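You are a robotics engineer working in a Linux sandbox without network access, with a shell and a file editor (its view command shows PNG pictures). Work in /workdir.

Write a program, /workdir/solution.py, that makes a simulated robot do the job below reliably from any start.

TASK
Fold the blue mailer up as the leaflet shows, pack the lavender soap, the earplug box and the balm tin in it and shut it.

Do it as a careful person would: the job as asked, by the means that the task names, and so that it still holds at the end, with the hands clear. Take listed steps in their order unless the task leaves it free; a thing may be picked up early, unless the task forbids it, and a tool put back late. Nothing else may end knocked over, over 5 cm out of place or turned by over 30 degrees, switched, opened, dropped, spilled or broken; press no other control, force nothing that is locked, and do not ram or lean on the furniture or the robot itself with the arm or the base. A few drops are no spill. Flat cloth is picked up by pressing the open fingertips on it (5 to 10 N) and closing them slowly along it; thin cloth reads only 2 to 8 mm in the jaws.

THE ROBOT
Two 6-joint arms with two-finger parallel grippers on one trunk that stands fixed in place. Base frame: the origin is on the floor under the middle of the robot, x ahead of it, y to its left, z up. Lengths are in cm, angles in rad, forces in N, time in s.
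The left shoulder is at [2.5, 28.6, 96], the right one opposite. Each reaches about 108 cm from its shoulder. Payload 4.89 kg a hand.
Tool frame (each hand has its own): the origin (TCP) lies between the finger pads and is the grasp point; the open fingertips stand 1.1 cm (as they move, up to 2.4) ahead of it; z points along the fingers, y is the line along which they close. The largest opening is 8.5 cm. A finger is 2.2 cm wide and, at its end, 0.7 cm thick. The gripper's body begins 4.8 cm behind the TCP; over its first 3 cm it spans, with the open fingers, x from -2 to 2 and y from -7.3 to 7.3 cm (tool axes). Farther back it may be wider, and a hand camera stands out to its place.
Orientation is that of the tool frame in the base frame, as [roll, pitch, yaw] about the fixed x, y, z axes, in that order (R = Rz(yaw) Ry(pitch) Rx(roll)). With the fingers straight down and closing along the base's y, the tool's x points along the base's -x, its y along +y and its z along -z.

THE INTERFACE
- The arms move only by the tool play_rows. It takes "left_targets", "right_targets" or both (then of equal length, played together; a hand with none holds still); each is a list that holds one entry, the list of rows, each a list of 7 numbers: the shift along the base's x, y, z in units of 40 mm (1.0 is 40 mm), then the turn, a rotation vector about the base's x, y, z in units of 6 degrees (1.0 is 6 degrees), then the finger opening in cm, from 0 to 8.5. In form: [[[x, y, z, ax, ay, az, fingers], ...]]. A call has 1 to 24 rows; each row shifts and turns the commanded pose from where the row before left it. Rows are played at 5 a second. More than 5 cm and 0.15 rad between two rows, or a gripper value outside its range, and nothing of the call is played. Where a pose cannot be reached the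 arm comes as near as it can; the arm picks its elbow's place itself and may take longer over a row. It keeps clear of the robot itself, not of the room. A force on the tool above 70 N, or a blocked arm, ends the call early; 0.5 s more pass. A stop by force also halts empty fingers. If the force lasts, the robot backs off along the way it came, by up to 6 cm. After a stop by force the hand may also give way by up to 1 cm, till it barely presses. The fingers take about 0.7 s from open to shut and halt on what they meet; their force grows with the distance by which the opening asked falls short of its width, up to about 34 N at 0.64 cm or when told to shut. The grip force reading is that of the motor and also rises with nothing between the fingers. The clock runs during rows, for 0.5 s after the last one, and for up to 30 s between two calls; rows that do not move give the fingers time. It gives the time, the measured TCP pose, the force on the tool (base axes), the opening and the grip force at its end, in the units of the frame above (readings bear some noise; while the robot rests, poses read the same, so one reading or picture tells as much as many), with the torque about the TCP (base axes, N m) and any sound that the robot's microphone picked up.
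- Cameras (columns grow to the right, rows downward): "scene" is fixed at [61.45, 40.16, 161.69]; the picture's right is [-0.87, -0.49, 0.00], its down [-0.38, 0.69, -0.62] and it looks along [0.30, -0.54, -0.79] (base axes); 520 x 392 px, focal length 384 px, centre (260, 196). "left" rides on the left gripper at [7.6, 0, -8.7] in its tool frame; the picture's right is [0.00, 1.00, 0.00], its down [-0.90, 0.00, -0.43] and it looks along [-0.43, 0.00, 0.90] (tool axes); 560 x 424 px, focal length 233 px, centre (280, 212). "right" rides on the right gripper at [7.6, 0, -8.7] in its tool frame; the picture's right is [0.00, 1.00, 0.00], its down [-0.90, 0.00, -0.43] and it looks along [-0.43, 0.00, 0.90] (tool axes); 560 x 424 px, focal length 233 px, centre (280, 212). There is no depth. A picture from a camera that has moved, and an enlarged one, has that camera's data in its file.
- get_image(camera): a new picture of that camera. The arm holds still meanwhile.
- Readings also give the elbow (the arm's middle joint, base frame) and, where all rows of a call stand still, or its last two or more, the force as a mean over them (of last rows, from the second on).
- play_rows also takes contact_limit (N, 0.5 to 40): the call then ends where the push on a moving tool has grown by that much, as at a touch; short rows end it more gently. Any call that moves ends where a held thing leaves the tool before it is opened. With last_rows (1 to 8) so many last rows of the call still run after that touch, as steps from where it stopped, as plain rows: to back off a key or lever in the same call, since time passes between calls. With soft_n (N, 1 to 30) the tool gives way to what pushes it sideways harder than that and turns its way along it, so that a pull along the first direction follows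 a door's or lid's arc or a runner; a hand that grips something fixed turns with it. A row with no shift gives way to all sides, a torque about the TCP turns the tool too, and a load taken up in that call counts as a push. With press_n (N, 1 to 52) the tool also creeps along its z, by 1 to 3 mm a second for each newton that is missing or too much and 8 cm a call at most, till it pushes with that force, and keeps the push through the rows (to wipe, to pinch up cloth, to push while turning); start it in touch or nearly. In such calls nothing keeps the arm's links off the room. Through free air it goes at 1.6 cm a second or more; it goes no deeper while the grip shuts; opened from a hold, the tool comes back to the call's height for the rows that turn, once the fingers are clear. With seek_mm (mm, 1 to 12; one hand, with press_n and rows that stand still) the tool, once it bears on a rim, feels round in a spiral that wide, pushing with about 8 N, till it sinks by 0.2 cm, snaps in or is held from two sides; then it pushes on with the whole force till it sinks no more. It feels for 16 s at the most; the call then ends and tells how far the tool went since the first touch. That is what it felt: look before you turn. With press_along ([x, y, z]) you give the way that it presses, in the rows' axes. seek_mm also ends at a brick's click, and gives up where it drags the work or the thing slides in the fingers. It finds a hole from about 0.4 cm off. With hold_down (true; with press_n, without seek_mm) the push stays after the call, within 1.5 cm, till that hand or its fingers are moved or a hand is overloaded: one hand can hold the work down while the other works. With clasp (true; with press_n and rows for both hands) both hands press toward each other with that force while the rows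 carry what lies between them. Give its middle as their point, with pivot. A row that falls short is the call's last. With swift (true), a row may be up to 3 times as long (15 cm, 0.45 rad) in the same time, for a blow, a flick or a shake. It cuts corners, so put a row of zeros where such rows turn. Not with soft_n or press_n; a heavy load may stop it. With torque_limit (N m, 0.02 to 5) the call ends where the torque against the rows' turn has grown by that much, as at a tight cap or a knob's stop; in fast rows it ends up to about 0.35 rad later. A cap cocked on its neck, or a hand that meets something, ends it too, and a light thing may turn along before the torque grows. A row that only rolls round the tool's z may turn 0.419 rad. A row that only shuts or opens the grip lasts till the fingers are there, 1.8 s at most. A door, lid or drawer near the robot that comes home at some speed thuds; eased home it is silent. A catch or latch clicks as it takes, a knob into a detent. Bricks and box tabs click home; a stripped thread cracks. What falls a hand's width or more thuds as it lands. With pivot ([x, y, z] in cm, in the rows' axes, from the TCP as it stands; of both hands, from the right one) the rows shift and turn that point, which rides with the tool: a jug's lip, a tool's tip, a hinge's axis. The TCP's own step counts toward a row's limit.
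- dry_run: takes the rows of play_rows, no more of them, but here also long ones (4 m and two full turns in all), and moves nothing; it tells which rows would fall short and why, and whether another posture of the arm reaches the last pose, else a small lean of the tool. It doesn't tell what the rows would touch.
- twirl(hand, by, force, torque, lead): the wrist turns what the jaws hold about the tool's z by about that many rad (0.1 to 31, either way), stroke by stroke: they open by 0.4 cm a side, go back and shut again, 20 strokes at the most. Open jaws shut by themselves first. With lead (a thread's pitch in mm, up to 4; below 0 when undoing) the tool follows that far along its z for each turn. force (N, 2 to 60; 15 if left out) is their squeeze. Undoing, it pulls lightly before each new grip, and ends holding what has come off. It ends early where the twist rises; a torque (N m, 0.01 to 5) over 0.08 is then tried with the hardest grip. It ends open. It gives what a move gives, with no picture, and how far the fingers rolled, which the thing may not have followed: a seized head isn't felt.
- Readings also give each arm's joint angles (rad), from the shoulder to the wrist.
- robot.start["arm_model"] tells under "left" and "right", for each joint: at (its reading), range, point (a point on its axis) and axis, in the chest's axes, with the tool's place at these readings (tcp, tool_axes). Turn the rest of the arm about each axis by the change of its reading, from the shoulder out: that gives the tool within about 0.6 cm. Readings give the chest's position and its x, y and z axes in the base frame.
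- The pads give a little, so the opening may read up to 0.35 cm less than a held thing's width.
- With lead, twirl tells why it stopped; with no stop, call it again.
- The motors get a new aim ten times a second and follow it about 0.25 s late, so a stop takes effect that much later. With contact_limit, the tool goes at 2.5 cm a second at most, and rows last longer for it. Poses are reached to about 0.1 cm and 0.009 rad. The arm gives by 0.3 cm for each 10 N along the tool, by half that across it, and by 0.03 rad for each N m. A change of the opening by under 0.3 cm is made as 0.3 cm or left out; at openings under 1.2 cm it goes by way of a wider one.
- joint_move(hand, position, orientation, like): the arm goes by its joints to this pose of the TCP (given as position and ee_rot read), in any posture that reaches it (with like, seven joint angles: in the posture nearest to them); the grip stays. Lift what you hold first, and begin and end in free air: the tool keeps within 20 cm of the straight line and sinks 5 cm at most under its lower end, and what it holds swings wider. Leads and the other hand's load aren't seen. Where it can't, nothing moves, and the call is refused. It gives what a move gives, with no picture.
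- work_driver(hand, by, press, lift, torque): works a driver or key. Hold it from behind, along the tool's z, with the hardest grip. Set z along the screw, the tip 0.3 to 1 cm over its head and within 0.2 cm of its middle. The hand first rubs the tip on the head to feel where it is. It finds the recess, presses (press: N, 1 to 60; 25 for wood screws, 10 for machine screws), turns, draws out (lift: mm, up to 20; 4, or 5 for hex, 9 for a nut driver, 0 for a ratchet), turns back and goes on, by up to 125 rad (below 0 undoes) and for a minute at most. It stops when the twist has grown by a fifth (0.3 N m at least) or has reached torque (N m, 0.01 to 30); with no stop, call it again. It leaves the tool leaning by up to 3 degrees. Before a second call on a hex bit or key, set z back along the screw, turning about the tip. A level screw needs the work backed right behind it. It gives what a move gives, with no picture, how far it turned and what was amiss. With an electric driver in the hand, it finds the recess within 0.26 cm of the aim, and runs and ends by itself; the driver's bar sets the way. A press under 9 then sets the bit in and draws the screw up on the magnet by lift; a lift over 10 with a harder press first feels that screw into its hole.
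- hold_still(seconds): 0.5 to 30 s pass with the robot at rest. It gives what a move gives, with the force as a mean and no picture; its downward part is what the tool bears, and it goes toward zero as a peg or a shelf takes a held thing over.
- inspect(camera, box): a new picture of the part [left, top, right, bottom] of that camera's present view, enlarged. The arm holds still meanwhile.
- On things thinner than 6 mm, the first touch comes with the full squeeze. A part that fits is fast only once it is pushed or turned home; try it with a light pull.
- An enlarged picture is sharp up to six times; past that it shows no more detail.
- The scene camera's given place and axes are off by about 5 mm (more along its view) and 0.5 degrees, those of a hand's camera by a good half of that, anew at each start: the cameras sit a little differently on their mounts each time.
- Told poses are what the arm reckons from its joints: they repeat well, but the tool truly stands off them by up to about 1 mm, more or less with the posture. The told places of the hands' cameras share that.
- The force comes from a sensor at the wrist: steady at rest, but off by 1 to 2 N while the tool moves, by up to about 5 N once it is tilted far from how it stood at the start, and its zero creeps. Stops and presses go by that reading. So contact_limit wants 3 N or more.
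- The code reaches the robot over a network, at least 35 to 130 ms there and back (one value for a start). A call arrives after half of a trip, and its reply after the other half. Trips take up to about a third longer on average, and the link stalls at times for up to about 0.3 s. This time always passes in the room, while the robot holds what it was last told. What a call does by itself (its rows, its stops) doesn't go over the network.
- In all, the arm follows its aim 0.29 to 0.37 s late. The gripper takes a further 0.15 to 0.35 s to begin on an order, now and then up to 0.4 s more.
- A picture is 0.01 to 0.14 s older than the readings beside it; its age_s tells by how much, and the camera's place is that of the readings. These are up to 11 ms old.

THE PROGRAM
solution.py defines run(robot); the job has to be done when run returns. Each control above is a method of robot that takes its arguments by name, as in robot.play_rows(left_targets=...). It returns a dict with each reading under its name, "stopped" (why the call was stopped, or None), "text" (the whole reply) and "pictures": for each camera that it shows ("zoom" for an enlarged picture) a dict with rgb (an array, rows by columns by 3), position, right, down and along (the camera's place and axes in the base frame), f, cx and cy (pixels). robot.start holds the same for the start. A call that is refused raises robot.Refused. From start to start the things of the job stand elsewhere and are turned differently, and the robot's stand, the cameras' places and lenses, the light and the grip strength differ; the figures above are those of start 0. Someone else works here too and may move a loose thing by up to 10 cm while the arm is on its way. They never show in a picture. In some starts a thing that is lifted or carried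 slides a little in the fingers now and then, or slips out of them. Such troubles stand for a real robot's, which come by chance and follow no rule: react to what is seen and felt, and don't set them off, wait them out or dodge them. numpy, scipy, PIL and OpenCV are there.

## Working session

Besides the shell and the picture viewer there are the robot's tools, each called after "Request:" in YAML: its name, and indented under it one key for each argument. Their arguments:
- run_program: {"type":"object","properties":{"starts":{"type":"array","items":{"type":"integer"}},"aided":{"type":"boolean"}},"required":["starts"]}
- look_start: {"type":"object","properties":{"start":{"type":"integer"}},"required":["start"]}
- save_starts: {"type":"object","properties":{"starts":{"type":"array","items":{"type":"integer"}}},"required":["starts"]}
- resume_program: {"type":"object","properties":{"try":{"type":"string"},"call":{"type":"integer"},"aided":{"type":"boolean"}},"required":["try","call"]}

Start 0 reads:
t: 0.0
left_position: [53.87, 15.75, 108.04]
left_ee_rot: [-3.141, 0.0, -3.14]
left_ft_force: [0.0, 0.3, -0.1]
left_torque: [-0.05, -0.01, 0.01]
left_gripper_width: 8.53
left_grip_force: 0.0
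left_joint angles: [0.253, 0.099, 0.0, 1.627, 1.724, 1.571, 0.255]
left_elbow: [9.91, 40.3, 138.31]
right_position: [54.65, -41.47, 106.29]
right_ee_rot: [-3.142, 0.0, -3.14]
right_ft_force: [-0.1, 0.1, 0.0]
right_torque: [-0.01, -0.01, 0.0]
right_gripper_width: 8.53
right_grip_force: 0.0
right_joint angles: [-0.269, -0.038, 0.0, 1.813, 1.775, 1.571, -0.271]
right_elbow: [4.61, -40.89, 138.5]
chest position: [-0.01, 0.01, 95.99]
chest axes: [[1.0, 0.0, 0.0], [0.0, 1.0, 0.0], [0.0, 0.0, 1.0]]
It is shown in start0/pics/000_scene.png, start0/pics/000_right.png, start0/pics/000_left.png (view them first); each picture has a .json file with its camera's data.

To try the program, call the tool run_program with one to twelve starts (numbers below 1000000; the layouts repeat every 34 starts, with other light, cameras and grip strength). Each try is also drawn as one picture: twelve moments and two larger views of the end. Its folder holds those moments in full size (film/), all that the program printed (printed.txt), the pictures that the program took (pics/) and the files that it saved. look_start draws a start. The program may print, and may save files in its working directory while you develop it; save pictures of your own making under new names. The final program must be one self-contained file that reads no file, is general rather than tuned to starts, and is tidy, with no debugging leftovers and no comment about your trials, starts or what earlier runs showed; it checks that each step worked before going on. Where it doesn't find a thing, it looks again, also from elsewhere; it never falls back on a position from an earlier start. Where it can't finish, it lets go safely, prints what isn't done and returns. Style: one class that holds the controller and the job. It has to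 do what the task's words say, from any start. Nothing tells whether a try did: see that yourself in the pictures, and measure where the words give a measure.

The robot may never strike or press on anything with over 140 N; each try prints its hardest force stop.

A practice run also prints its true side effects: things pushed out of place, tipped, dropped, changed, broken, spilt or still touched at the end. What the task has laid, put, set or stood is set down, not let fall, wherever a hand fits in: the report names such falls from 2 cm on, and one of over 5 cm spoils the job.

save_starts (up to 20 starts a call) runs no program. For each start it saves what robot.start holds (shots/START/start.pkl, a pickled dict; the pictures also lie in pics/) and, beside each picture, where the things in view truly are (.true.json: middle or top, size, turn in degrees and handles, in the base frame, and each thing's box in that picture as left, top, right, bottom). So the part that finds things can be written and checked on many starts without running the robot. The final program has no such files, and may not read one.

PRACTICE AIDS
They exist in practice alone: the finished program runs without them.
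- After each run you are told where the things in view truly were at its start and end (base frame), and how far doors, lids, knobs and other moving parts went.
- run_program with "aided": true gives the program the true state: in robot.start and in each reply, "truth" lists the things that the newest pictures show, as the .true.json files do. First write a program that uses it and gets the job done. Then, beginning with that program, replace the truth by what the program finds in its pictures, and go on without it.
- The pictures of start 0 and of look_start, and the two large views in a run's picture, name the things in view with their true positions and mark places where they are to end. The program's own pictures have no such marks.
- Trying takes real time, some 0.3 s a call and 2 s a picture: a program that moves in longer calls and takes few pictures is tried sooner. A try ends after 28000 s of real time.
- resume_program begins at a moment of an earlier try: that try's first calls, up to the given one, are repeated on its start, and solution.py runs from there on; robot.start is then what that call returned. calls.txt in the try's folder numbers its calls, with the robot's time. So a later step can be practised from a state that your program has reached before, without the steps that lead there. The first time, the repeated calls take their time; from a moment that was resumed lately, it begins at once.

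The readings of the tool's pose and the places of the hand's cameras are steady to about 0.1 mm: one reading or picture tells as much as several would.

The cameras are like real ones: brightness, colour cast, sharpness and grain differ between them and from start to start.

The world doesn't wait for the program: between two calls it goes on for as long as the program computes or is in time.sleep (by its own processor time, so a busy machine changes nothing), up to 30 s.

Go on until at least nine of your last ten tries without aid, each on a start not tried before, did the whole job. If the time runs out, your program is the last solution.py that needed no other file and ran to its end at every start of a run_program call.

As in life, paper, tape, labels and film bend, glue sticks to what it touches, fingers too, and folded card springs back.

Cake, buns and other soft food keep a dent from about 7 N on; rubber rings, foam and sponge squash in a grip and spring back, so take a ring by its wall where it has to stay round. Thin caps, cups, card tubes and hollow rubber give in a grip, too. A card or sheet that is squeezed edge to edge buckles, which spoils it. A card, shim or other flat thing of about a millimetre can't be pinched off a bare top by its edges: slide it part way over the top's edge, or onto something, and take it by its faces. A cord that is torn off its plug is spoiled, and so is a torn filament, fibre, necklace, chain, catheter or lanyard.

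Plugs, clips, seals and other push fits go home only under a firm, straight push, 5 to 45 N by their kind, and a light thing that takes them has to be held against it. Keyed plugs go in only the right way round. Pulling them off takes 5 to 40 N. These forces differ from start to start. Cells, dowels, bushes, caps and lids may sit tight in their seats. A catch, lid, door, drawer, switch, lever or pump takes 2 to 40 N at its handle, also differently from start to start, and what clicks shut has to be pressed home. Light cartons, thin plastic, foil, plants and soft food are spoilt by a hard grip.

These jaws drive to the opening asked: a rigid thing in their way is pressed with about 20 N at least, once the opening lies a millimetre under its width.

```bash
cd /workdir && ls -laR . | head -50 && cat start0/pics/*.json && nproc && free -g && python3 -V && pip list 2>/dev/null | head -80
```

```text
.:
total 16
drwxr-xr-x  4 agent agent 4096 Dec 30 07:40 .
drwxr-xr-x 22 root  root  4096 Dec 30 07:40 ..
drwxr-xr-x  2 agent agent 4096 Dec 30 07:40 pics
drwxr-xr-x  3 agent agent 4096 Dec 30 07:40 start0

./pics:
total 8
drwxr-xr-x 2 agent agent 4096 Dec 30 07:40 .
drwxr-xr-x 4 agent agent 4096 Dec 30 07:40 ..

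./start0:
total 12
drwxr-xr-x 3 agent agent 4096 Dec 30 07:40 .
drwxr-xr-x 4 agent agent 4096 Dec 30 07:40 ..
drwxr-xr-x 2 agent agent 4096 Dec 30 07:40 pics

./start0/pics:
total 1144
drwxr-xr-x 2 agent agent   4096 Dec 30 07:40 .
drwxr-xr-x 3 agent agent   4096 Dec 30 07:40 ..
-rw-r--r-- 1 agent agent    195 Jan  1  1970 000_left.json
-rw-r--r-- 1 agent agent 419067 Jan  1  1970 000_left.png
-rw-r--r-- 1 agent agent    195 Jan  1  1970 000_right.json
-rw-r--r-- 1 agent agent 365981 Jan  1  1970 000_right.png
-rw-r--r-- 1 agent agent    196 Jan  1  1970 000_scene.json
-rw-r--r-- 1 agent agent 359631 Jan  1  1970 000_scene.png
{"position": [46.28, 15.71, 116.69], "right": [-0.0003, 1.0, -0.0005], "down": [0.9035, 0.0005, 0.4286], "along": [0.4286, -0.0003, -0.9035], "f": 232.6, "cx": 280.0, "cy": 212.0, "age_s": 0.031}{"position": [47.06, -41.53, 114.98], "right": [0.0001, 1.0, -0.0001], "down": [0.9036, -0.0001, 0.4284], "along": [0.4284, -0.0001, -0.9036], "f": 232.6, "cx": 280.0, "cy": 212.0, "age_s": 0.04}{"position": [61.45, 40.16, 161.69], "right": [-0.8731, -0.4875, 0.0], "down": [-0.3837, 0.6872, -0.6169], "along": [0.3008, -0.5386, -0.787], "f": 383.8, "cx": 260.0, "cy": 196.0, "age_s": 0.072}2
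               total        used        free      shared  buff/cache   available
Mem:               3           0           3           0           0           3
Swap:              0           0           0
Python 3.13.15
```

View /workdir/start0/pics/000_scene.png

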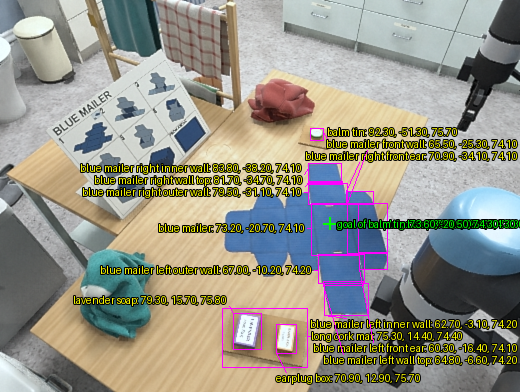

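View /workdir/start0/pics/000_right.png

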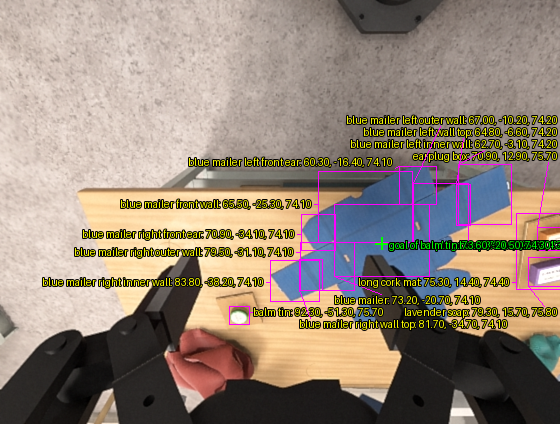

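View /workdir/start0/pics/000_left.png

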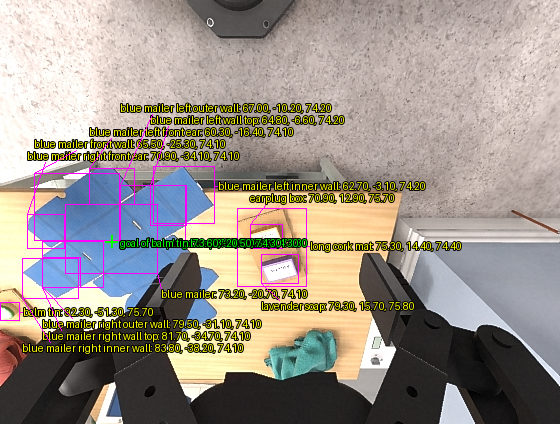

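Request:
save_starts:
  starts: [0,1,2,3,4,5,6,7,8,9,10,11,12,13,14,15,16,17,18,19]

```text
shots/0: start.pkl, pics/000_scene.true.json, pics/000_right.true.json, pics/000_left.true.json
shots/1: start.pkl, pics/000_scene.true.json, pics/000_right.true.json, pics/000_left.true.json
shots/2: start.pkl, pics/000_scene.true.json, pics/000_right.true.json, pics/000_left.true.json
shots/3: start.pkl, pics/000_scene.true.json, pics/000_right.true.json, pics/000_left.true.json
shots/4: start.pkl, pics/000_scene.true.json, pics/000_right.true.json, pics/000_left.true.json
shots/5: start.pkl, pics/000_scene.true.json, pics/000_right.true.json, pics/000_left.true.json
shots/6: start.pkl, pics/000_scene.true.json, pics/000_right.true.json, pics/000_left.true.json
shots/7: start.pkl, pics/000_scene.true.json, pics/000_right.true.json, pics/000_left.true.json
shots/8: start.pkl, pics/000_scene.true.json, pics/000_right.true.json, pics/000_left.true.json
shots/9: start.pkl, pics/000_scene.true.json, pics/000_right.true.json, pics/000_left.true.json
shots/10: start.pkl, pics/000_scene.true.json, pics/000_right.true.json, pics/000_left.true.json
shots/11: start.pkl, pics/000_scene.true.json, pics/000_right.true.json, pics/000_left.true.json
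shots/12: start.pkl, pics/000_scene.true.json, pics/000_right.true.json, pics/000_left.true.json
shots/13: start.pkl, pics/000_scene.true.json, pics/000_right.true.json, pics/000_left.true.json
shots/14: start.pkl, pics/000_scene.true.json, pics/000_right.true.json, pics/000_left.true.json
shots/15: start.pkl, pics/000_scene.true.json, pics/000_right.true.json, pics/000_left.true.json
shots/16: start.pkl, pics/000_scene.true.json, pics/000_right.true.json, pics/000_left.true.json
shots/17: start.pkl, pics/000_scene.true.json, pics/000_right.true.json, pics/000_left.true.json
shots/18: start.pkl, pics/000_scene.true.json, pics/000_right.true.json, pics/000_left.true.json
shots/19: start.pkl, pics/000_scene.true.json, pics/000_right.true.json, pics/000_left.true.json
```

```bash
cd /workdir && ls -R . | head -60; python3 -c "
import numpy, scipy, PIL, cv2; print(numpy.__version__, scipy.__version__, PIL.__version__, cv2.__version__)"; python3 -c "import matplotlib; print(matplotlib.__version__)"; python3 -c "import mujoco"
```

```text
.:
pics
shots
start0

./pics:

./shots:
0
1
10
11
12
13
14
15
16
17
18
19
2
3
4
5
6
7
8
9

./shots/0:
pics
start.pkl

./shots/0/pics:
000_left.json
000_left.png
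000_left.true.json
000_right.json
000_right.png
000_right.true.json
000_scene.json
000_scene.png
000_scene.true.json

./shots/1:
pics
start.pkl

./shots/1/pics:
000_left.json
000_left.png
000_left.true.json
000_right.json
000_right.png
000_right.true.json
000_scene.json
000_scene.png
000_scene.true.json

./shots/10:
2.3.5 1.16.1 12.3.0 4.12.0Traceback (most recent call last):
  File "<string>", line 1, in <module>
    import matplotlib; print(matplotlib.__version__)
    ^^^^^^^^^^^^^^^^^
ModuleNotFoundError: No module named 'matplotlib'
```

```bash
cd /workdir && cat shots/0/pics/000_scene.true.json; echo; python3 -c "
import pickle
d=pickle.load(open('shots/0/start.pkl','rb'))
for k,v in d.items():
    if k=='pictures':
        for c,p in v.items(): print(c,{a:(b if a!='rgb' else b.shape) for a,b in p.items()})
    else: print(k,':',v)
"
```

```text
{"time_s": 0.0, "things": [{"name": "blue mailer", "centre": [73.2, -20.7, 74.1], "size": [16.6, 10.3, 0.3], "yaw": -59.0, "tilt": 0, "foot_top_z": [74.0, 74.3], "box": [311, 203, 358, 255]}, {"name": "lavender soap", "centre": [79.3, 15.7, 75.8], "size": [7.0, 4.8, 1.8], "yaw": 108.0, "tilt": 0, "foot_top_z": [74.9, 76.7], "box": [233, 313, 261, 349]}, {"name": "blue mailer inside", "top": [73.6, -20.5, 74.3], "size": [12.2, 7.6], "yaw": -59.0}, {"name": "earplug box", "centre": [70.9, 12.9, 75.7], "size": [5.6, 3.6, 1.7], "yaw": 108.0, "tilt": 0, "foot_top_z": [74.9, 76.6], "box": [276, 324, 296, 353]}, {"name": "balm tin", "centre": [92.3, -51.3, 75.7], "size": [4.3, 4.2, 1.7], "yaw": 12.0, "tilt": 0, "foot_top_z": [74.9, 76.6], "box": [310, 128, 323, 140]}, {"name": "blue mailer right front ear", "centre": [70.9, -34.1, 74.1], "handles": [[72.1, -35.3, 74.1]], "moves": "turns", "axis": [-0.86, -0.51, 0.0], "pivot": [69.6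, -32.2, 74.1], "now": -0.0, "shut_open": [90.0, 0.0], "box": [346, 191, 373, 204]}, {"name": "blue mailer front wall", "centre": [65.5, -25.3, 74.1], "moves": "turns", "axis": [-0.51, 0.86, 0.0], "pivot": [68.8, -23.3, 74.1], "now": 0.0, "shut_open": [90.0, 0.0], "box": [347, 203, 387, 253]}, {"name": "blue mailer left inner wall", "centre": [62.7, -3.1, 74.2], "handles": [[61.1, -0.5, 74.2]], "moves": "turns", "axis": [0.86, 0.51, 0.0], "pivot": [64.6, -6.4, 74.2], "now": -0.0, "shut_open": [90.0, 0.0], "box": [324, 283, 368, 315]}, {"name": "long cork mat", "centre": [75.3, 14.4, 74.4], "size": [18.0, 10.0, 0.9], "yaw": -162.0, "tilt": 0, "foot_top_z": [74.0, 74.9], "box": [222, 308, 307, 367]}, {"name": "blue mailer left front ear", "centre": [60.3, -16.4, 74.1], "handles": [[59.8, -14.8, 74.1]], "moves": "turns", "axis": [0.86, 0.51, 0.0], "pivot": [61.3, -18.5, 74.1], "now": -0.0, "shut_open": [90.0, 0.0], "box": [359, 252, 387, 269]}, {"name": "blue mailer right outer wall", "centre": [79.5, -31.1, 74.1], "moves": "turns", "axis": [-0.86, -0.51, 0.0], "pivot": [77.5, -27.8, 74.1], "now": -0.0, "shut_open": [90.0, 0.0], "box": [308, 183, 347, 204]}, {"name": "blue mailer left wall top", "centre": [64.8, -6.6, 74.2], "moves": "turns", "axis": [0.86, 0.51, 0.0], "pivot": [65.0, -6.9, 74.2], "now": 0.0, "shut_open": [90.0, 0.0], "box": [323, 281, 363, 285]}, {"name": "blue mailer right wall top", "centre": [81.7, -34.7, 74.1], "moves": "turns", "axis": [-0.86, -0.51, 0.0], "pivot": [81.5, -34.4, 74.1], "now": 0.0, "shut_open": [90.0, 0.0], "box": [309, 181, 342, 184]}, {"name": "blue mailer right inner wall", "centre": [83.8, -38.2, 74.1], "handles": [[85.3, -40.9, 74.1]], "moves": "turns", "axis": [-0.86, -0.51, 0.0], "pivot": [81.8, -35.0, 74.1], "now": 0.0, "shut_open":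 [90.0, 0.0], "box": [308, 163, 341, 182]}, {"name": "blue mailer left outer wall", "centre": [67.0, -10.2, 74.2], "moves": "turns", "axis": [0.86, 0.51, 0.0], "pivot": [68.9, -13.5, 74.1], "now": 0.0, "shut_open": [90.0, 0.0], "box": [318, 254, 364, 283]}]}
stopped : None
text : t: 0.0
left_position: [53.87, 15.75, 108.04]
left_ee_rot: [-3.141, 0.0, -3.14]
left_ft_force: [0.0, 0.3, -0.1]
left_torque: [-0.05, -0.01, 0.01]
left_gripper_width: 8.53
left_grip_force: 0.0
left_joint angles: [0.253, 0.099, 0.0, 1.627, 1.724, 1.571, 0.255]
left_elbow: [9.91, 40.3, 138.31]
right_position: [54.65, -41.47, 106.29]
right_ee_rot: [-3.142, 0.0, -3.14]
right_ft_force: [-0.1, 0.1, 0.0]
right_torque: [-0.01, -0.01, 0.0]
right_gripper_width: 8.53
right_grip_force: 0.0
right_joint angles: [-0.269, -0.038, 0.0, 1.813, 1.775, 1.571, -0.271]
right_elbow: [4.61, -40.89, 138.5]
chest position: [-0.01, 0.01, 95.99]
chest axes: [[1.0, 0.0, 0.0], [0.0, 1.0, 0.0], [0.0, 0.0, 1.0]]
t : 0.0
left_position : [53.87, 15.75, 108.04]
left_ee_rot : [-3.141, 0.0, -3.14]
left_ft_force : [0.0, 0.3, -0.1]
left_torque : [-0.05, -0.01, 0.01]
left_gripper_width : 8.53
left_grip_force : 0.0
left_joint angles : [0.253, 0.099, 0.0, 1.627, 1.724, 1.571, 0.255]
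left_elbow : [9.91, 40.3, 138.31]
right_position : [54.65, -41.47, 106.29]
right_ee_rot : [-3.142, 0.0, -3.14]
right_ft_force : [-0.1, 0.1, 0.0]
right_torque : [-0.01, -0.01, 0.0]
right_gripper_width : 8.53
right_grip_force : 0.0
right_joint angles : [-0.269, -0.038, 0.0, 1.813, 1.775, 1.571, -0.271]
right_elbow : [4.61, -40.89, 138.5]
chest position : [-0.01, 0.01, 95.99]
chest axes : [[1.0, 0.0, 0.0], [0.0, 1.0, 0.0], [0.0, 0.0, 1.0]]
scene {'position': array([ 61.45,  40.16, 161.69]), 'right': array([-0.8731, -0.4875,  0.    ]), 'down': array([-0.3837,  0.6872, -0.6169]), 'along': array([ 0.3008, -0.5386, -0.787 ]), 'f': 383.8, 'cx': 260.0, 'cy': 196.0, 'age_s': 0.072, 'rgb': (392, 520, 3)}
right {'position': array([ 47.06, -41.53, 114.98]), 'right': array([ 1.e-04,  1.e+00, -1.e-04]), 'down': array([ 9.036e-01, -1.000e-04,  4.284e-01]), 'along': array([ 4.284e-01, -1.000e-04, -9.036e-01]), 'f': 232.6, 'cx': 280.0, 'cy': 212.0, 'age_s': 0.04, 'rgb': (424, 560, 3)}
left {'position': array([ 46.28,  15.71, 116.69]), 'right': array([-3.e-04,  1.e+00, -5.e-04]), 'down': array([9.035e-01, 5.000e-04, 4.286e-01]), 'along': array([ 4.286e-01, -3.000e-04, -9.035e-01]), 'f': 232.6, 'cx': 280.0, 'cy': 212.0, 'age_s': 0.031, 'rgb': (424, 560, 3)}
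arm_model : {'left': {'at': [0.25377, 0.09879, 0.00017, 1.62647, 1.72508, 1.57062, 0.25517], 'range': [[-2.96706, 2.96706], [-1.65806, 1.95477], [0.0, 0.0], [0.03491, 2.86234], [-1.15192, 4.76475], [-2.96706, 2.96706], [-3.05433, 3.05433]], 'point': [[6.0, 42.0, 0.0], [2.54, 28.64, 0.0], [2.54, 28.64, 0.0], [9.88, 40.27, 42.29], [47.37, 30.55, 36.26], [44.18, 18.25, 36.26], [53.86, 15.74, 26.26]], 'axis': [[0.0, 0.0, -1.0], [0.2511, 0.968, 0.0], [0.0, 0.0, 0.0], [0.2511, 0.968, 0.0], [-0.2511, -0.968, 0.0], [0.968, -0.2511, -0.0002], [0.0002, 0.0001, 1.0]], 'slides': [False, False, False, False, False, False, False], 'tcp': [53.86, 15.74, 12.06], 'tool_axes': [[-1.0, -0.0014, 0.0002], [-0.0014, 1.0, -0.0001], [-0.0002, -0.0001, -1.0]]}, 'right': {'at': [-0.26878, -0.0377, 0.0, 1.81322, 1.77448, 1.57027, -0.26983], 'range': [[-2.96706, 2.96706], [-1.65806, 1.95477], [0.0, 0.0], [0.03491, 2.86234], [-1.15192, 4.76475], [-2.96706, 2.96706], [-3.05433, 3.05433]], 'point': [[6.0, -42.0, 0.0], [9.66, -28.7, 0.0], [9.66, -28.7, 0.0], [4.64, -40.9, 42.47], [41.65, -51.09, 34.5], [45.02, -38.85, 34.5], [54.65, -41.49, 24.49]], 'axis': [[0.0, 0.0, 1.0], [0.2655, 0.9641, 0.0], [0.0, 0.0, 0.0], [0.2655, 0.9641, 0.0], [-0.2655, -0.9641, 0.0], [-0.9641, 0.2655, 0.001], [-0.0008, 0.0008, -1.0]], 'slides': [False, False, False, False, False, False, False], 'tcp': [54.64, -41.48, 10.29], 'tool_axes': [[-1.0, -0.0012, 0.0008], [-0.0012, 1.0, 0.0008], [-0.0008, 0.0008, -1.0]]}}
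```

Request:
save_starts:
  starts: [20,21,22,23,24,25,26,27,28,29,30,31,32,33]

```text
shots/20: start.pkl, pics/000_scene.true.json, pics/000_right.true.json, pics/000_left.true.json
shots/21: start.pkl, pics/000_scene.true.json, pics/000_right.true.json, pics/000_left.true.json
shots/22: start.pkl, pics/000_scene.true.json, pics/000_right.true.json, pics/000_left.true.json
shots/23: start.pkl, pics/000_scene.true.json, pics/000_right.true.json, pics/000_left.true.json
shots/24: start.pkl, pics/000_scene.true.json, pics/000_right.true.json, pics/000_left.true.json
shots/25: start.pkl, pics/000_scene.true.json, pics/000_right.true.json, pics/000_left.true.json
shots/26: start.pkl, pics/000_scene.true.json, pics/000_right.true.json, pics/000_left.true.json
shots/27: start.pkl, pics/000_scene.true.json, pics/000_right.true.json, pics/000_left.true.json
shots/28: start.pkl, pics/000_scene.true.json, pics/000_right.true.json, pics/000_left.true.json
shots/29: start.pkl, pics/000_scene.true.json, pics/000_right.true.json, pics/000_left.true.json
shots/30: start.pkl, pics/000_scene.true.json, pics/000_right.true.json, pics/000_left.true.json
shots/31: start.pkl, pics/000_scene.true.json, pics/000_right.true.json, pics/000_left.true.json
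shots/32: start.pkl, pics/000_scene.true.json, pics/000_right.true.json, pics/000_left.true.json
shots/33: start.pkl, pics/000_scene.true.json, pics/000_right.true.json, pics/000_left.true.json
```

```bash
cd /workdir && mkdir -p dev view && cat > dev/sheet.py <<'EOF'
import pickle, numpy as np, cv2, json
ims=[]
for s in range(34):
    d=pickle.load(open(f'shots/{s}/start.pkl','rb'))
    im=d['pictures']['scene']['rgb'][:,:,::-1].copy()
    cv2.putText(im,str(s),(5,25),cv2.FONT_HERSHEY_SIMPLEX,0.9,(0,0,255),2)
    ims.append(im)
while len(ims)%12: ims.append(np.zeros_like(ims[0]))
for k in range(3):
    g=np.vstack([np.hstack(ims[k*12+r*4:k*12+r*4+4]) for r in range(3)])
    cv2.imwrite(f'view/sheet{k}.png',g)
for s in range(34):
    T={}
    for c in ['scene','left','right']:
        for t in json.load(open(f'shots/{s}/pics/000_{c}.true.json'))['things']: T[t['name']]=t
    d=pickle.load(open(f'shots/{s}/start.pkl','rb'))
    m=T['blue mailer']
    print(s,m['centre'],m['size'],m['yaw'],'|',*[f"{n.split()[0]} {T[n]['centre']} {T[n]['size']} {T[n]['yaw']:.0f};" if n in T else n+' NONE' for n in ['lavender soap','earplug box','balm tin']], [n for n in T if not n.startswith('blue') and n not in ['lavender soap','earplug box','balm tin']], d['pictures']['scene']['position'])
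EOF
python3 dev/sheet.py
```

```text
0 [73.2, -20.7, 74.1] [16.6, 10.3, 0.3] -59.0 | lavender [79.3, 15.7, 75.8] [7.0, 4.8, 1.8] 108; earplug [70.9, 12.9, 75.7] [5.6, 3.6, 1.7] 108; balm [92.3, -51.3, 75.7] [4.3, 4.2, 1.7] 12; ['long cork mat'] [ 61.45  40.16 161.69]
1 [71.5, -6.0, 74.1] [16.6, 10.3, 0.3] -98.0 | lavender [77.3, 30.8, 75.8] [7.0, 4.8, 1.8] 96; earplug [68.6, 29.8, 75.7] [5.6, 3.6, 1.7] 96; balm [87.3, -30.5, 75.7] [4.3, 4.2, 1.7] -105; ['long cork mat', 'small cork mat'] [ 81.56  58.39 161.43]
2 [72.2, -11.5, 74.1] [16.6, 10.3, 0.3] -84.0 | lavender [85.2, 29.3, 75.8] [7.0, 4.8, 1.8] 154; earplug [81.3, 21.4, 75.7] [5.6, 3.6, 1.7] 154; balm [70.8, -44.2, 75.7] [4.3, 4.2, 1.7] 177; ['small cork mat', 'long cork mat'] [ 76.46 -69.91 167.48]
3 [74.8, -8.2, 74.1] [16.6, 10.3, 0.3] -75.0 | lavender [65.5, 20.4, 75.8] [7.0, 4.8, 1.8] -73; earplug [73.9, 23.0, 75.7] [5.6, 3.6, 1.7] -73; balm [79.3, -50.1, 75.7] [4.3, 4.2, 1.7] -36; ['long cork mat', 'small cork mat'] [ 18.74 -73.32 138.5 ]
4 [73.1, -2.4, 74.1] [16.6, 10.3, 0.3] -81.0 | lavender [77.5, 28.1, 75.8] [7.0, 4.8, 1.8] 64; earplug [69.7, 32.0, 75.7] [5.6, 3.6, 1.7] 64; balm [86.1, -35.5, 75.7] [4.3, 4.2, 1.7] -44; ['long cork mat'] [ 73.32  67.32 148.3 ]
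5 [72.2, -3.7, 74.1] [16.6, 10.3, 0.3] -68.0 | lavender [75.3, 27.6, 75.8] [7.0, 4.8, 1.8] 26; earplug [71.5, 35.5, 75.7] [5.6, 3.6, 1.7] 26; balm [80.3, -38.3, 75.7] [4.3, 4.2, 1.7] 48; ['long cork mat', 'small cork mat'] [ 62.85  86.98 179.25]
6 [74.3, 1.9, 74.1] [16.6, 10.3, 0.3] -124.0 | lavender [77.1, 29.4, 75.8] [7.0, 4.8, 1.8] 84; earplug [68.4, 30.3, 75.7] [5.6, 3.6, 1.7] 84; balm [69.8, -40.1, 75.7] [4.3, 4.2, 1.7] -35; ['small cork mat', 'long cork mat'] [ 39.29  91.99 171.9 ]
7 [72.3, -20.1, 74.1] [16.6, 10.3, 0.3] -65.0 | lavender [91.8, 12.3, 75.8] [7.0, 4.8, 1.8] -166; earplug [93.9, 3.8, 75.7] [5.6, 3.6, 1.7] -166; balm [87.1, -51.3, 75.7] [4.3, 4.2, 1.7] 51; [] [ 80.73 -80.23 156.29]
8 [71.5, -20.1, 74.1] [16.6, 10.3, 0.3] -79.0 | lavender [81.4, 19.5, 75.8] [7.0, 4.8, 1.8] 143; earplug [76.2, 12.4, 75.7] [5.6, 3.6, 1.7] 143; balm [92.5, -50.2, 75.7] [4.3, 4.2, 1.7] 2; ['long cork mat'] [  65.32 -118.81  160.41]
9 [75.1, -15.3, 74.1] [16.6, 10.3, 0.3] -78.0 | lavender [85.0, 16.2, 75.8] [7.0, 4.8, 1.8] 88; earplug [76.2, 16.4, 75.7] [5.6, 3.6, 1.7] 88; balm [84.2, -56.5, 75.7] [4.3, 4.2, 1.7] -18; ['long cork mat', 'small cork mat'] [ 81.17 -91.41 157.29]
10 [75.1, -12.1, 74.1] [16.6, 10.3, 0.3] -134.0 | lavender [70.9, 25.7, 75.8] [7.0, 4.8, 1.8] 176; earplug [70.3, 16.9, 75.7] [5.6, 3.6, 1.7] 176; balm [86.3, -49.8, 75.7] [4.3, 4.2, 1.7] 73; ['long cork mat', 'small cork mat'] [ 56.93  66.71 145.93]
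11 [72.5, -37.4, 74.1] [16.6, 10.3, 0.3] -41.0 | lavender [74.5, -5.7, 75.8] [7.0, 4.8, 1.8] -17; earplug [77.1, 2.7, 75.7] [5.6, 3.6, 1.7] -17; balm [73.9, -70.7, 75.7] [4.3, 4.2, 1.7] -139; [] [ 43.19  47.52 181.85]
12 [74.0, -15.3, 74.1] [16.6, 10.3, 0.3] -60.0 | lavender [86.0, 18.9, 75.8] [7.0, 4.8, 1.8] 135; earplug [79.8, 12.7, 75.7] [5.6, 3.6, 1.7] 135; balm [80.2, -53.5, 75.7] [4.3, 4.2, 1.7] 134; ['small cork mat', 'long cork mat'] [  -8.51 -128.67  172.53]
13 [73.4, 0.0, 74.1] [16.6, 10.3, 0.3] -113.0 | lavender [69.1, 31.4, 75.8] [7.0, 4.8, 1.8] -102; earplug [77.7, 29.6, 75.7] [5.6, 3.6, 1.7] -102; balm [78.0, -41.7, 75.7] [4.3, 4.2, 1.7] -164; ['small cork mat', 'long cork mat'] [ 51.42  46.85 168.29]
14 [71.0, -6.0, 74.1] [16.6, 10.3, 0.3] -93.0 | lavender [79.7, 28.0, 75.8] [7.0, 4.8, 1.8] -24; earplug [83.2, 36.0, 75.7] [5.6, 3.6, 1.7] -24; balm [81.7, -36.9, 75.7] [4.3, 4.2, 1.7] -130; ['small cork mat'] [ 65.    74.48 144.66]
15 [76.1, -18.8, 74.1] [16.6, 10.3, 0.3] -130.0 | lavender [79.5, 12.4, 75.8] [7.0, 4.8, 1.8] -24; earplug [83.1, 20.4, 75.7] [5.6, 3.6, 1.7] -24; balm [80.8, -51.5, 75.7] [4.3, 4.2, 1.7] -34; ['long cork mat', 'small cork mat'] [ 86.35  56.87 150.96]
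16 [74.2, -20.5, 74.1] [16.6, 10.3, 0.3] -125.0 | lavender [88.0, 15.3, 75.8] [7.0, 4.8, 1.8] -161; earplug [90.9, 7.0, 75.7] [5.6, 3.6, 1.7] -161; balm [89.6, -55.7, 75.7] [4.3, 4.2, 1.7] -76; ['small cork mat'] [ 74.29 -90.89 145.8 ]
17 [74.7, -5.5, 74.1] [16.6, 10.3, 0.3] -74.0 | lavender [82.0, 26.5, 75.8] [7.0, 4.8, 1.8] -94; earplug [90.7, 25.9, 75.7] [5.6, 3.6, 1.7] -94; balm [80.4, -40.2, 75.7] [4.3, 4.2, 1.7] -55; ['small cork mat'] [ 67.27  55.19 158.59]
18 [70.0, -8.3, 74.1] [16.6, 10.3, 0.3] -91.0 | lavender [73.2, 30.3, 75.8] [7.0, 4.8, 1.8] -165; earplug [75.4, 21.8, 75.7] [5.6, 3.6, 1.7] -165; balm [75.0, -44.2, 75.7] [4.3, 4.2, 1.7] 133; ['small cork mat', 'long cork mat'] [ 65.53  47.08 171.4 ]
19 [72.9, -3.0, 74.1] [16.6, 10.3, 0.3] -105.0 | lavender [80.5, 27.9, 75.8] [7.0, 4.8, 1.8] 51; earplug [73.6, 33.4, 75.7] [5.6, 3.6, 1.7] 51; balm [81.3, -41.4, 75.7] [4.3, 4.2, 1.7] 92; ['long cork mat'] [ 57.06 -57.26 161.75]
20 [73.8, -1.8, 74.1] [16.6, 10.3, 0.3] -88.0 | lavender [71.4, 28.8, 75.8] [7.0, 4.8, 1.8] -73; earplug [79.9, 31.3, 75.7] [5.6, 3.6, 1.7] -73; balm [69.3, -37.4, 75.7] [4.3, 4.2, 1.7] -158; ['long cork mat', 'small cork mat'] [ 56.39 -57.61 169.01]
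21 [72.4, -20.4, 74.1] [16.6, 10.3, 0.3] -78.0 | lavender [92.8, 18.7, 75.8] [7.0, 4.8, 1.8] 120; earplug [85.2, 14.4, 75.7] [5.6, 3.6, 1.7] 120; balm [80.0, -53.2, 75.7] [4.3, 4.2, 1.7] -45; ['small cork mat'] [ 56.87  89.23 162.46]
22 [73.7, -18.7, 74.1] [16.6, 10.3, 0.3] -82.0 | lavender [81.4, 11.9, 75.8] [7.0, 4.8, 1.8] -72; earplug [89.8, 14.6, 75.7] [5.6, 3.6, 1.7] -72; balm [85.5, -53.0, 75.7] [4.3, 4.2, 1.7] -106; ['small cork mat'] [ 62.59  81.33 168.64]
23 [75.9, -14.5, 74.1] [16.6, 10.3, 0.3] -115.0 | lavender [73.8, 18.9, 75.8] [7.0, 4.8, 1.8] 170; earplug [72.3, 10.3, 75.7] [5.6, 3.6, 1.7] 170; balm [75.3, -53.6, 75.7] [4.3, 4.2, 1.7] -11; ['long cork mat', 'small cork mat'] [ 59.54  61.67 145.44]
24 [73.0, -18.8, 74.1] [16.6, 10.3, 0.3] -75.0 | lavender [81.5, 12.3, 75.8] [7.0, 4.8, 1.8] -41; earplug [87.3, 18.9, 75.7] [5.6, 3.6, 1.7] -41; balm [91.6, -54.5, 75.7] [4.3, 4.2, 1.7] -69; ['long cork mat'] [  59.51 -121.82  156.48]
25 [74.0, -4.5, 74.1] [16.6, 10.3, 0.3] -84.0 | lavender [85.8, 18.3, 75.8] [7.0, 4.8, 1.8] -16; earplug [88.3, 26.7, 75.7] [5.6, 3.6, 1.7] -16; balm [81.8, -41.5, 75.7] [4.3, 4.2, 1.7] 162; ['long cork mat'] [ 75.21 -80.75 148.77]
26 [74.5, -19.3, 74.1] [16.6, 10.3, 0.3] -108.0 | lavender [90.4, 14.8, 75.8] [7.0, 4.8, 1.8] 71; earplug [82.1, 17.7, 75.7] [5.6, 3.6, 1.7] 71; balm [84.8, -56.5, 75.7] [4.3, 4.2, 1.7] 52; ['long cork mat'] [ 55.37 -78.31 153.94]
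27 [74.0, -5.6, 74.1] [16.6, 10.3, 0.3] -89.0 | lavender [89.0, 25.4, 75.8] [7.0, 4.8, 1.8] 172; earplug [87.8, 16.6, 75.7] [5.6, 3.6, 1.7] 172; balm [67.6, -41.5, 75.7] [4.3, 4.2, 1.7] 63; ['small cork mat'] [ 70.95 -82.86 151.02]
28 [75.6, -5.3, 74.1] [16.6, 10.3, 0.3] -118.0 | lavender [74.4, 30.2, 75.8] [7.0, 4.8, 1.8] -108; earplug [82.7, 27.5, 75.7] [5.6, 3.6, 1.7] -108; balm [80.6, -36.1, 75.7] [4.3, 4.2, 1.7] -40; ['long cork mat', 'small cork mat'] [ 66.63 -55.13 167.53]
29 [70.0, -35.2, 74.1] [16.6, 10.3, 0.3] -111.0 | lavender [85.8, -8.3, 75.8] [7.0, 4.8, 1.8] -30; earplug [90.3, -0.7, 75.7] [5.6, 3.6, 1.7] -30; balm [72.2, -70.6, 75.7] [4.3, 4.2, 1.7] 76; ['small cork mat'] [  64.59 -105.9   155.54]
30 [75.1, -6.1, 74.1] [16.6, 10.3, 0.3] -112.0 | lavender [76.5, 26.5, 75.8] [7.0, 4.8, 1.8] -4; earplug [77.2, 35.3, 75.7] [5.6, 3.6, 1.7] -4; balm [71.3, -38.9, 75.7] [4.3, 4.2, 1.7] -36; ['small cork mat'] [ 80.42  73.08 152.23]
31 [74.3, 1.3, 74.1] [16.6, 10.3, 0.3] -72.0 | lavender [78.3, 27.4, 75.8] [7.0, 4.8, 1.8] -85; earplug [87.1, 28.2, 75.7] [5.6, 3.6, 1.7] -85; balm [75.3, -41.5, 75.7] [4.3, 4.2, 1.7] 153; ['long cork mat'] [ 80.24  76.66 136.65]
32 [71.5, -18.6, 74.1] [16.6, 10.3, 0.3] -94.0 | lavender [86.4, 17.9, 75.8] [7.0, 4.8, 1.8] 117; earplug [78.6, 13.9, 75.7] [5.6, 3.6, 1.7] 117; balm [92.3, -49.4, 75.7] [4.3, 4.2, 1.7] -24; [] [ 79.66  48.7  154.88]
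33 [74.3, -21.5, 74.1] [16.6, 10.3, 0.3] -76.0 | lavender [94.7, 8.9, 75.8] [7.0, 4.8, 1.8] 71; earplug [86.3, 11.7, 75.7] [5.6, 3.6, 1.7] 71; balm [88.9, -54.2, 75.7] [4.3, 4.2, 1.7] -133; ['small cork mat'] [ 65.28  72.18 173.44]
```

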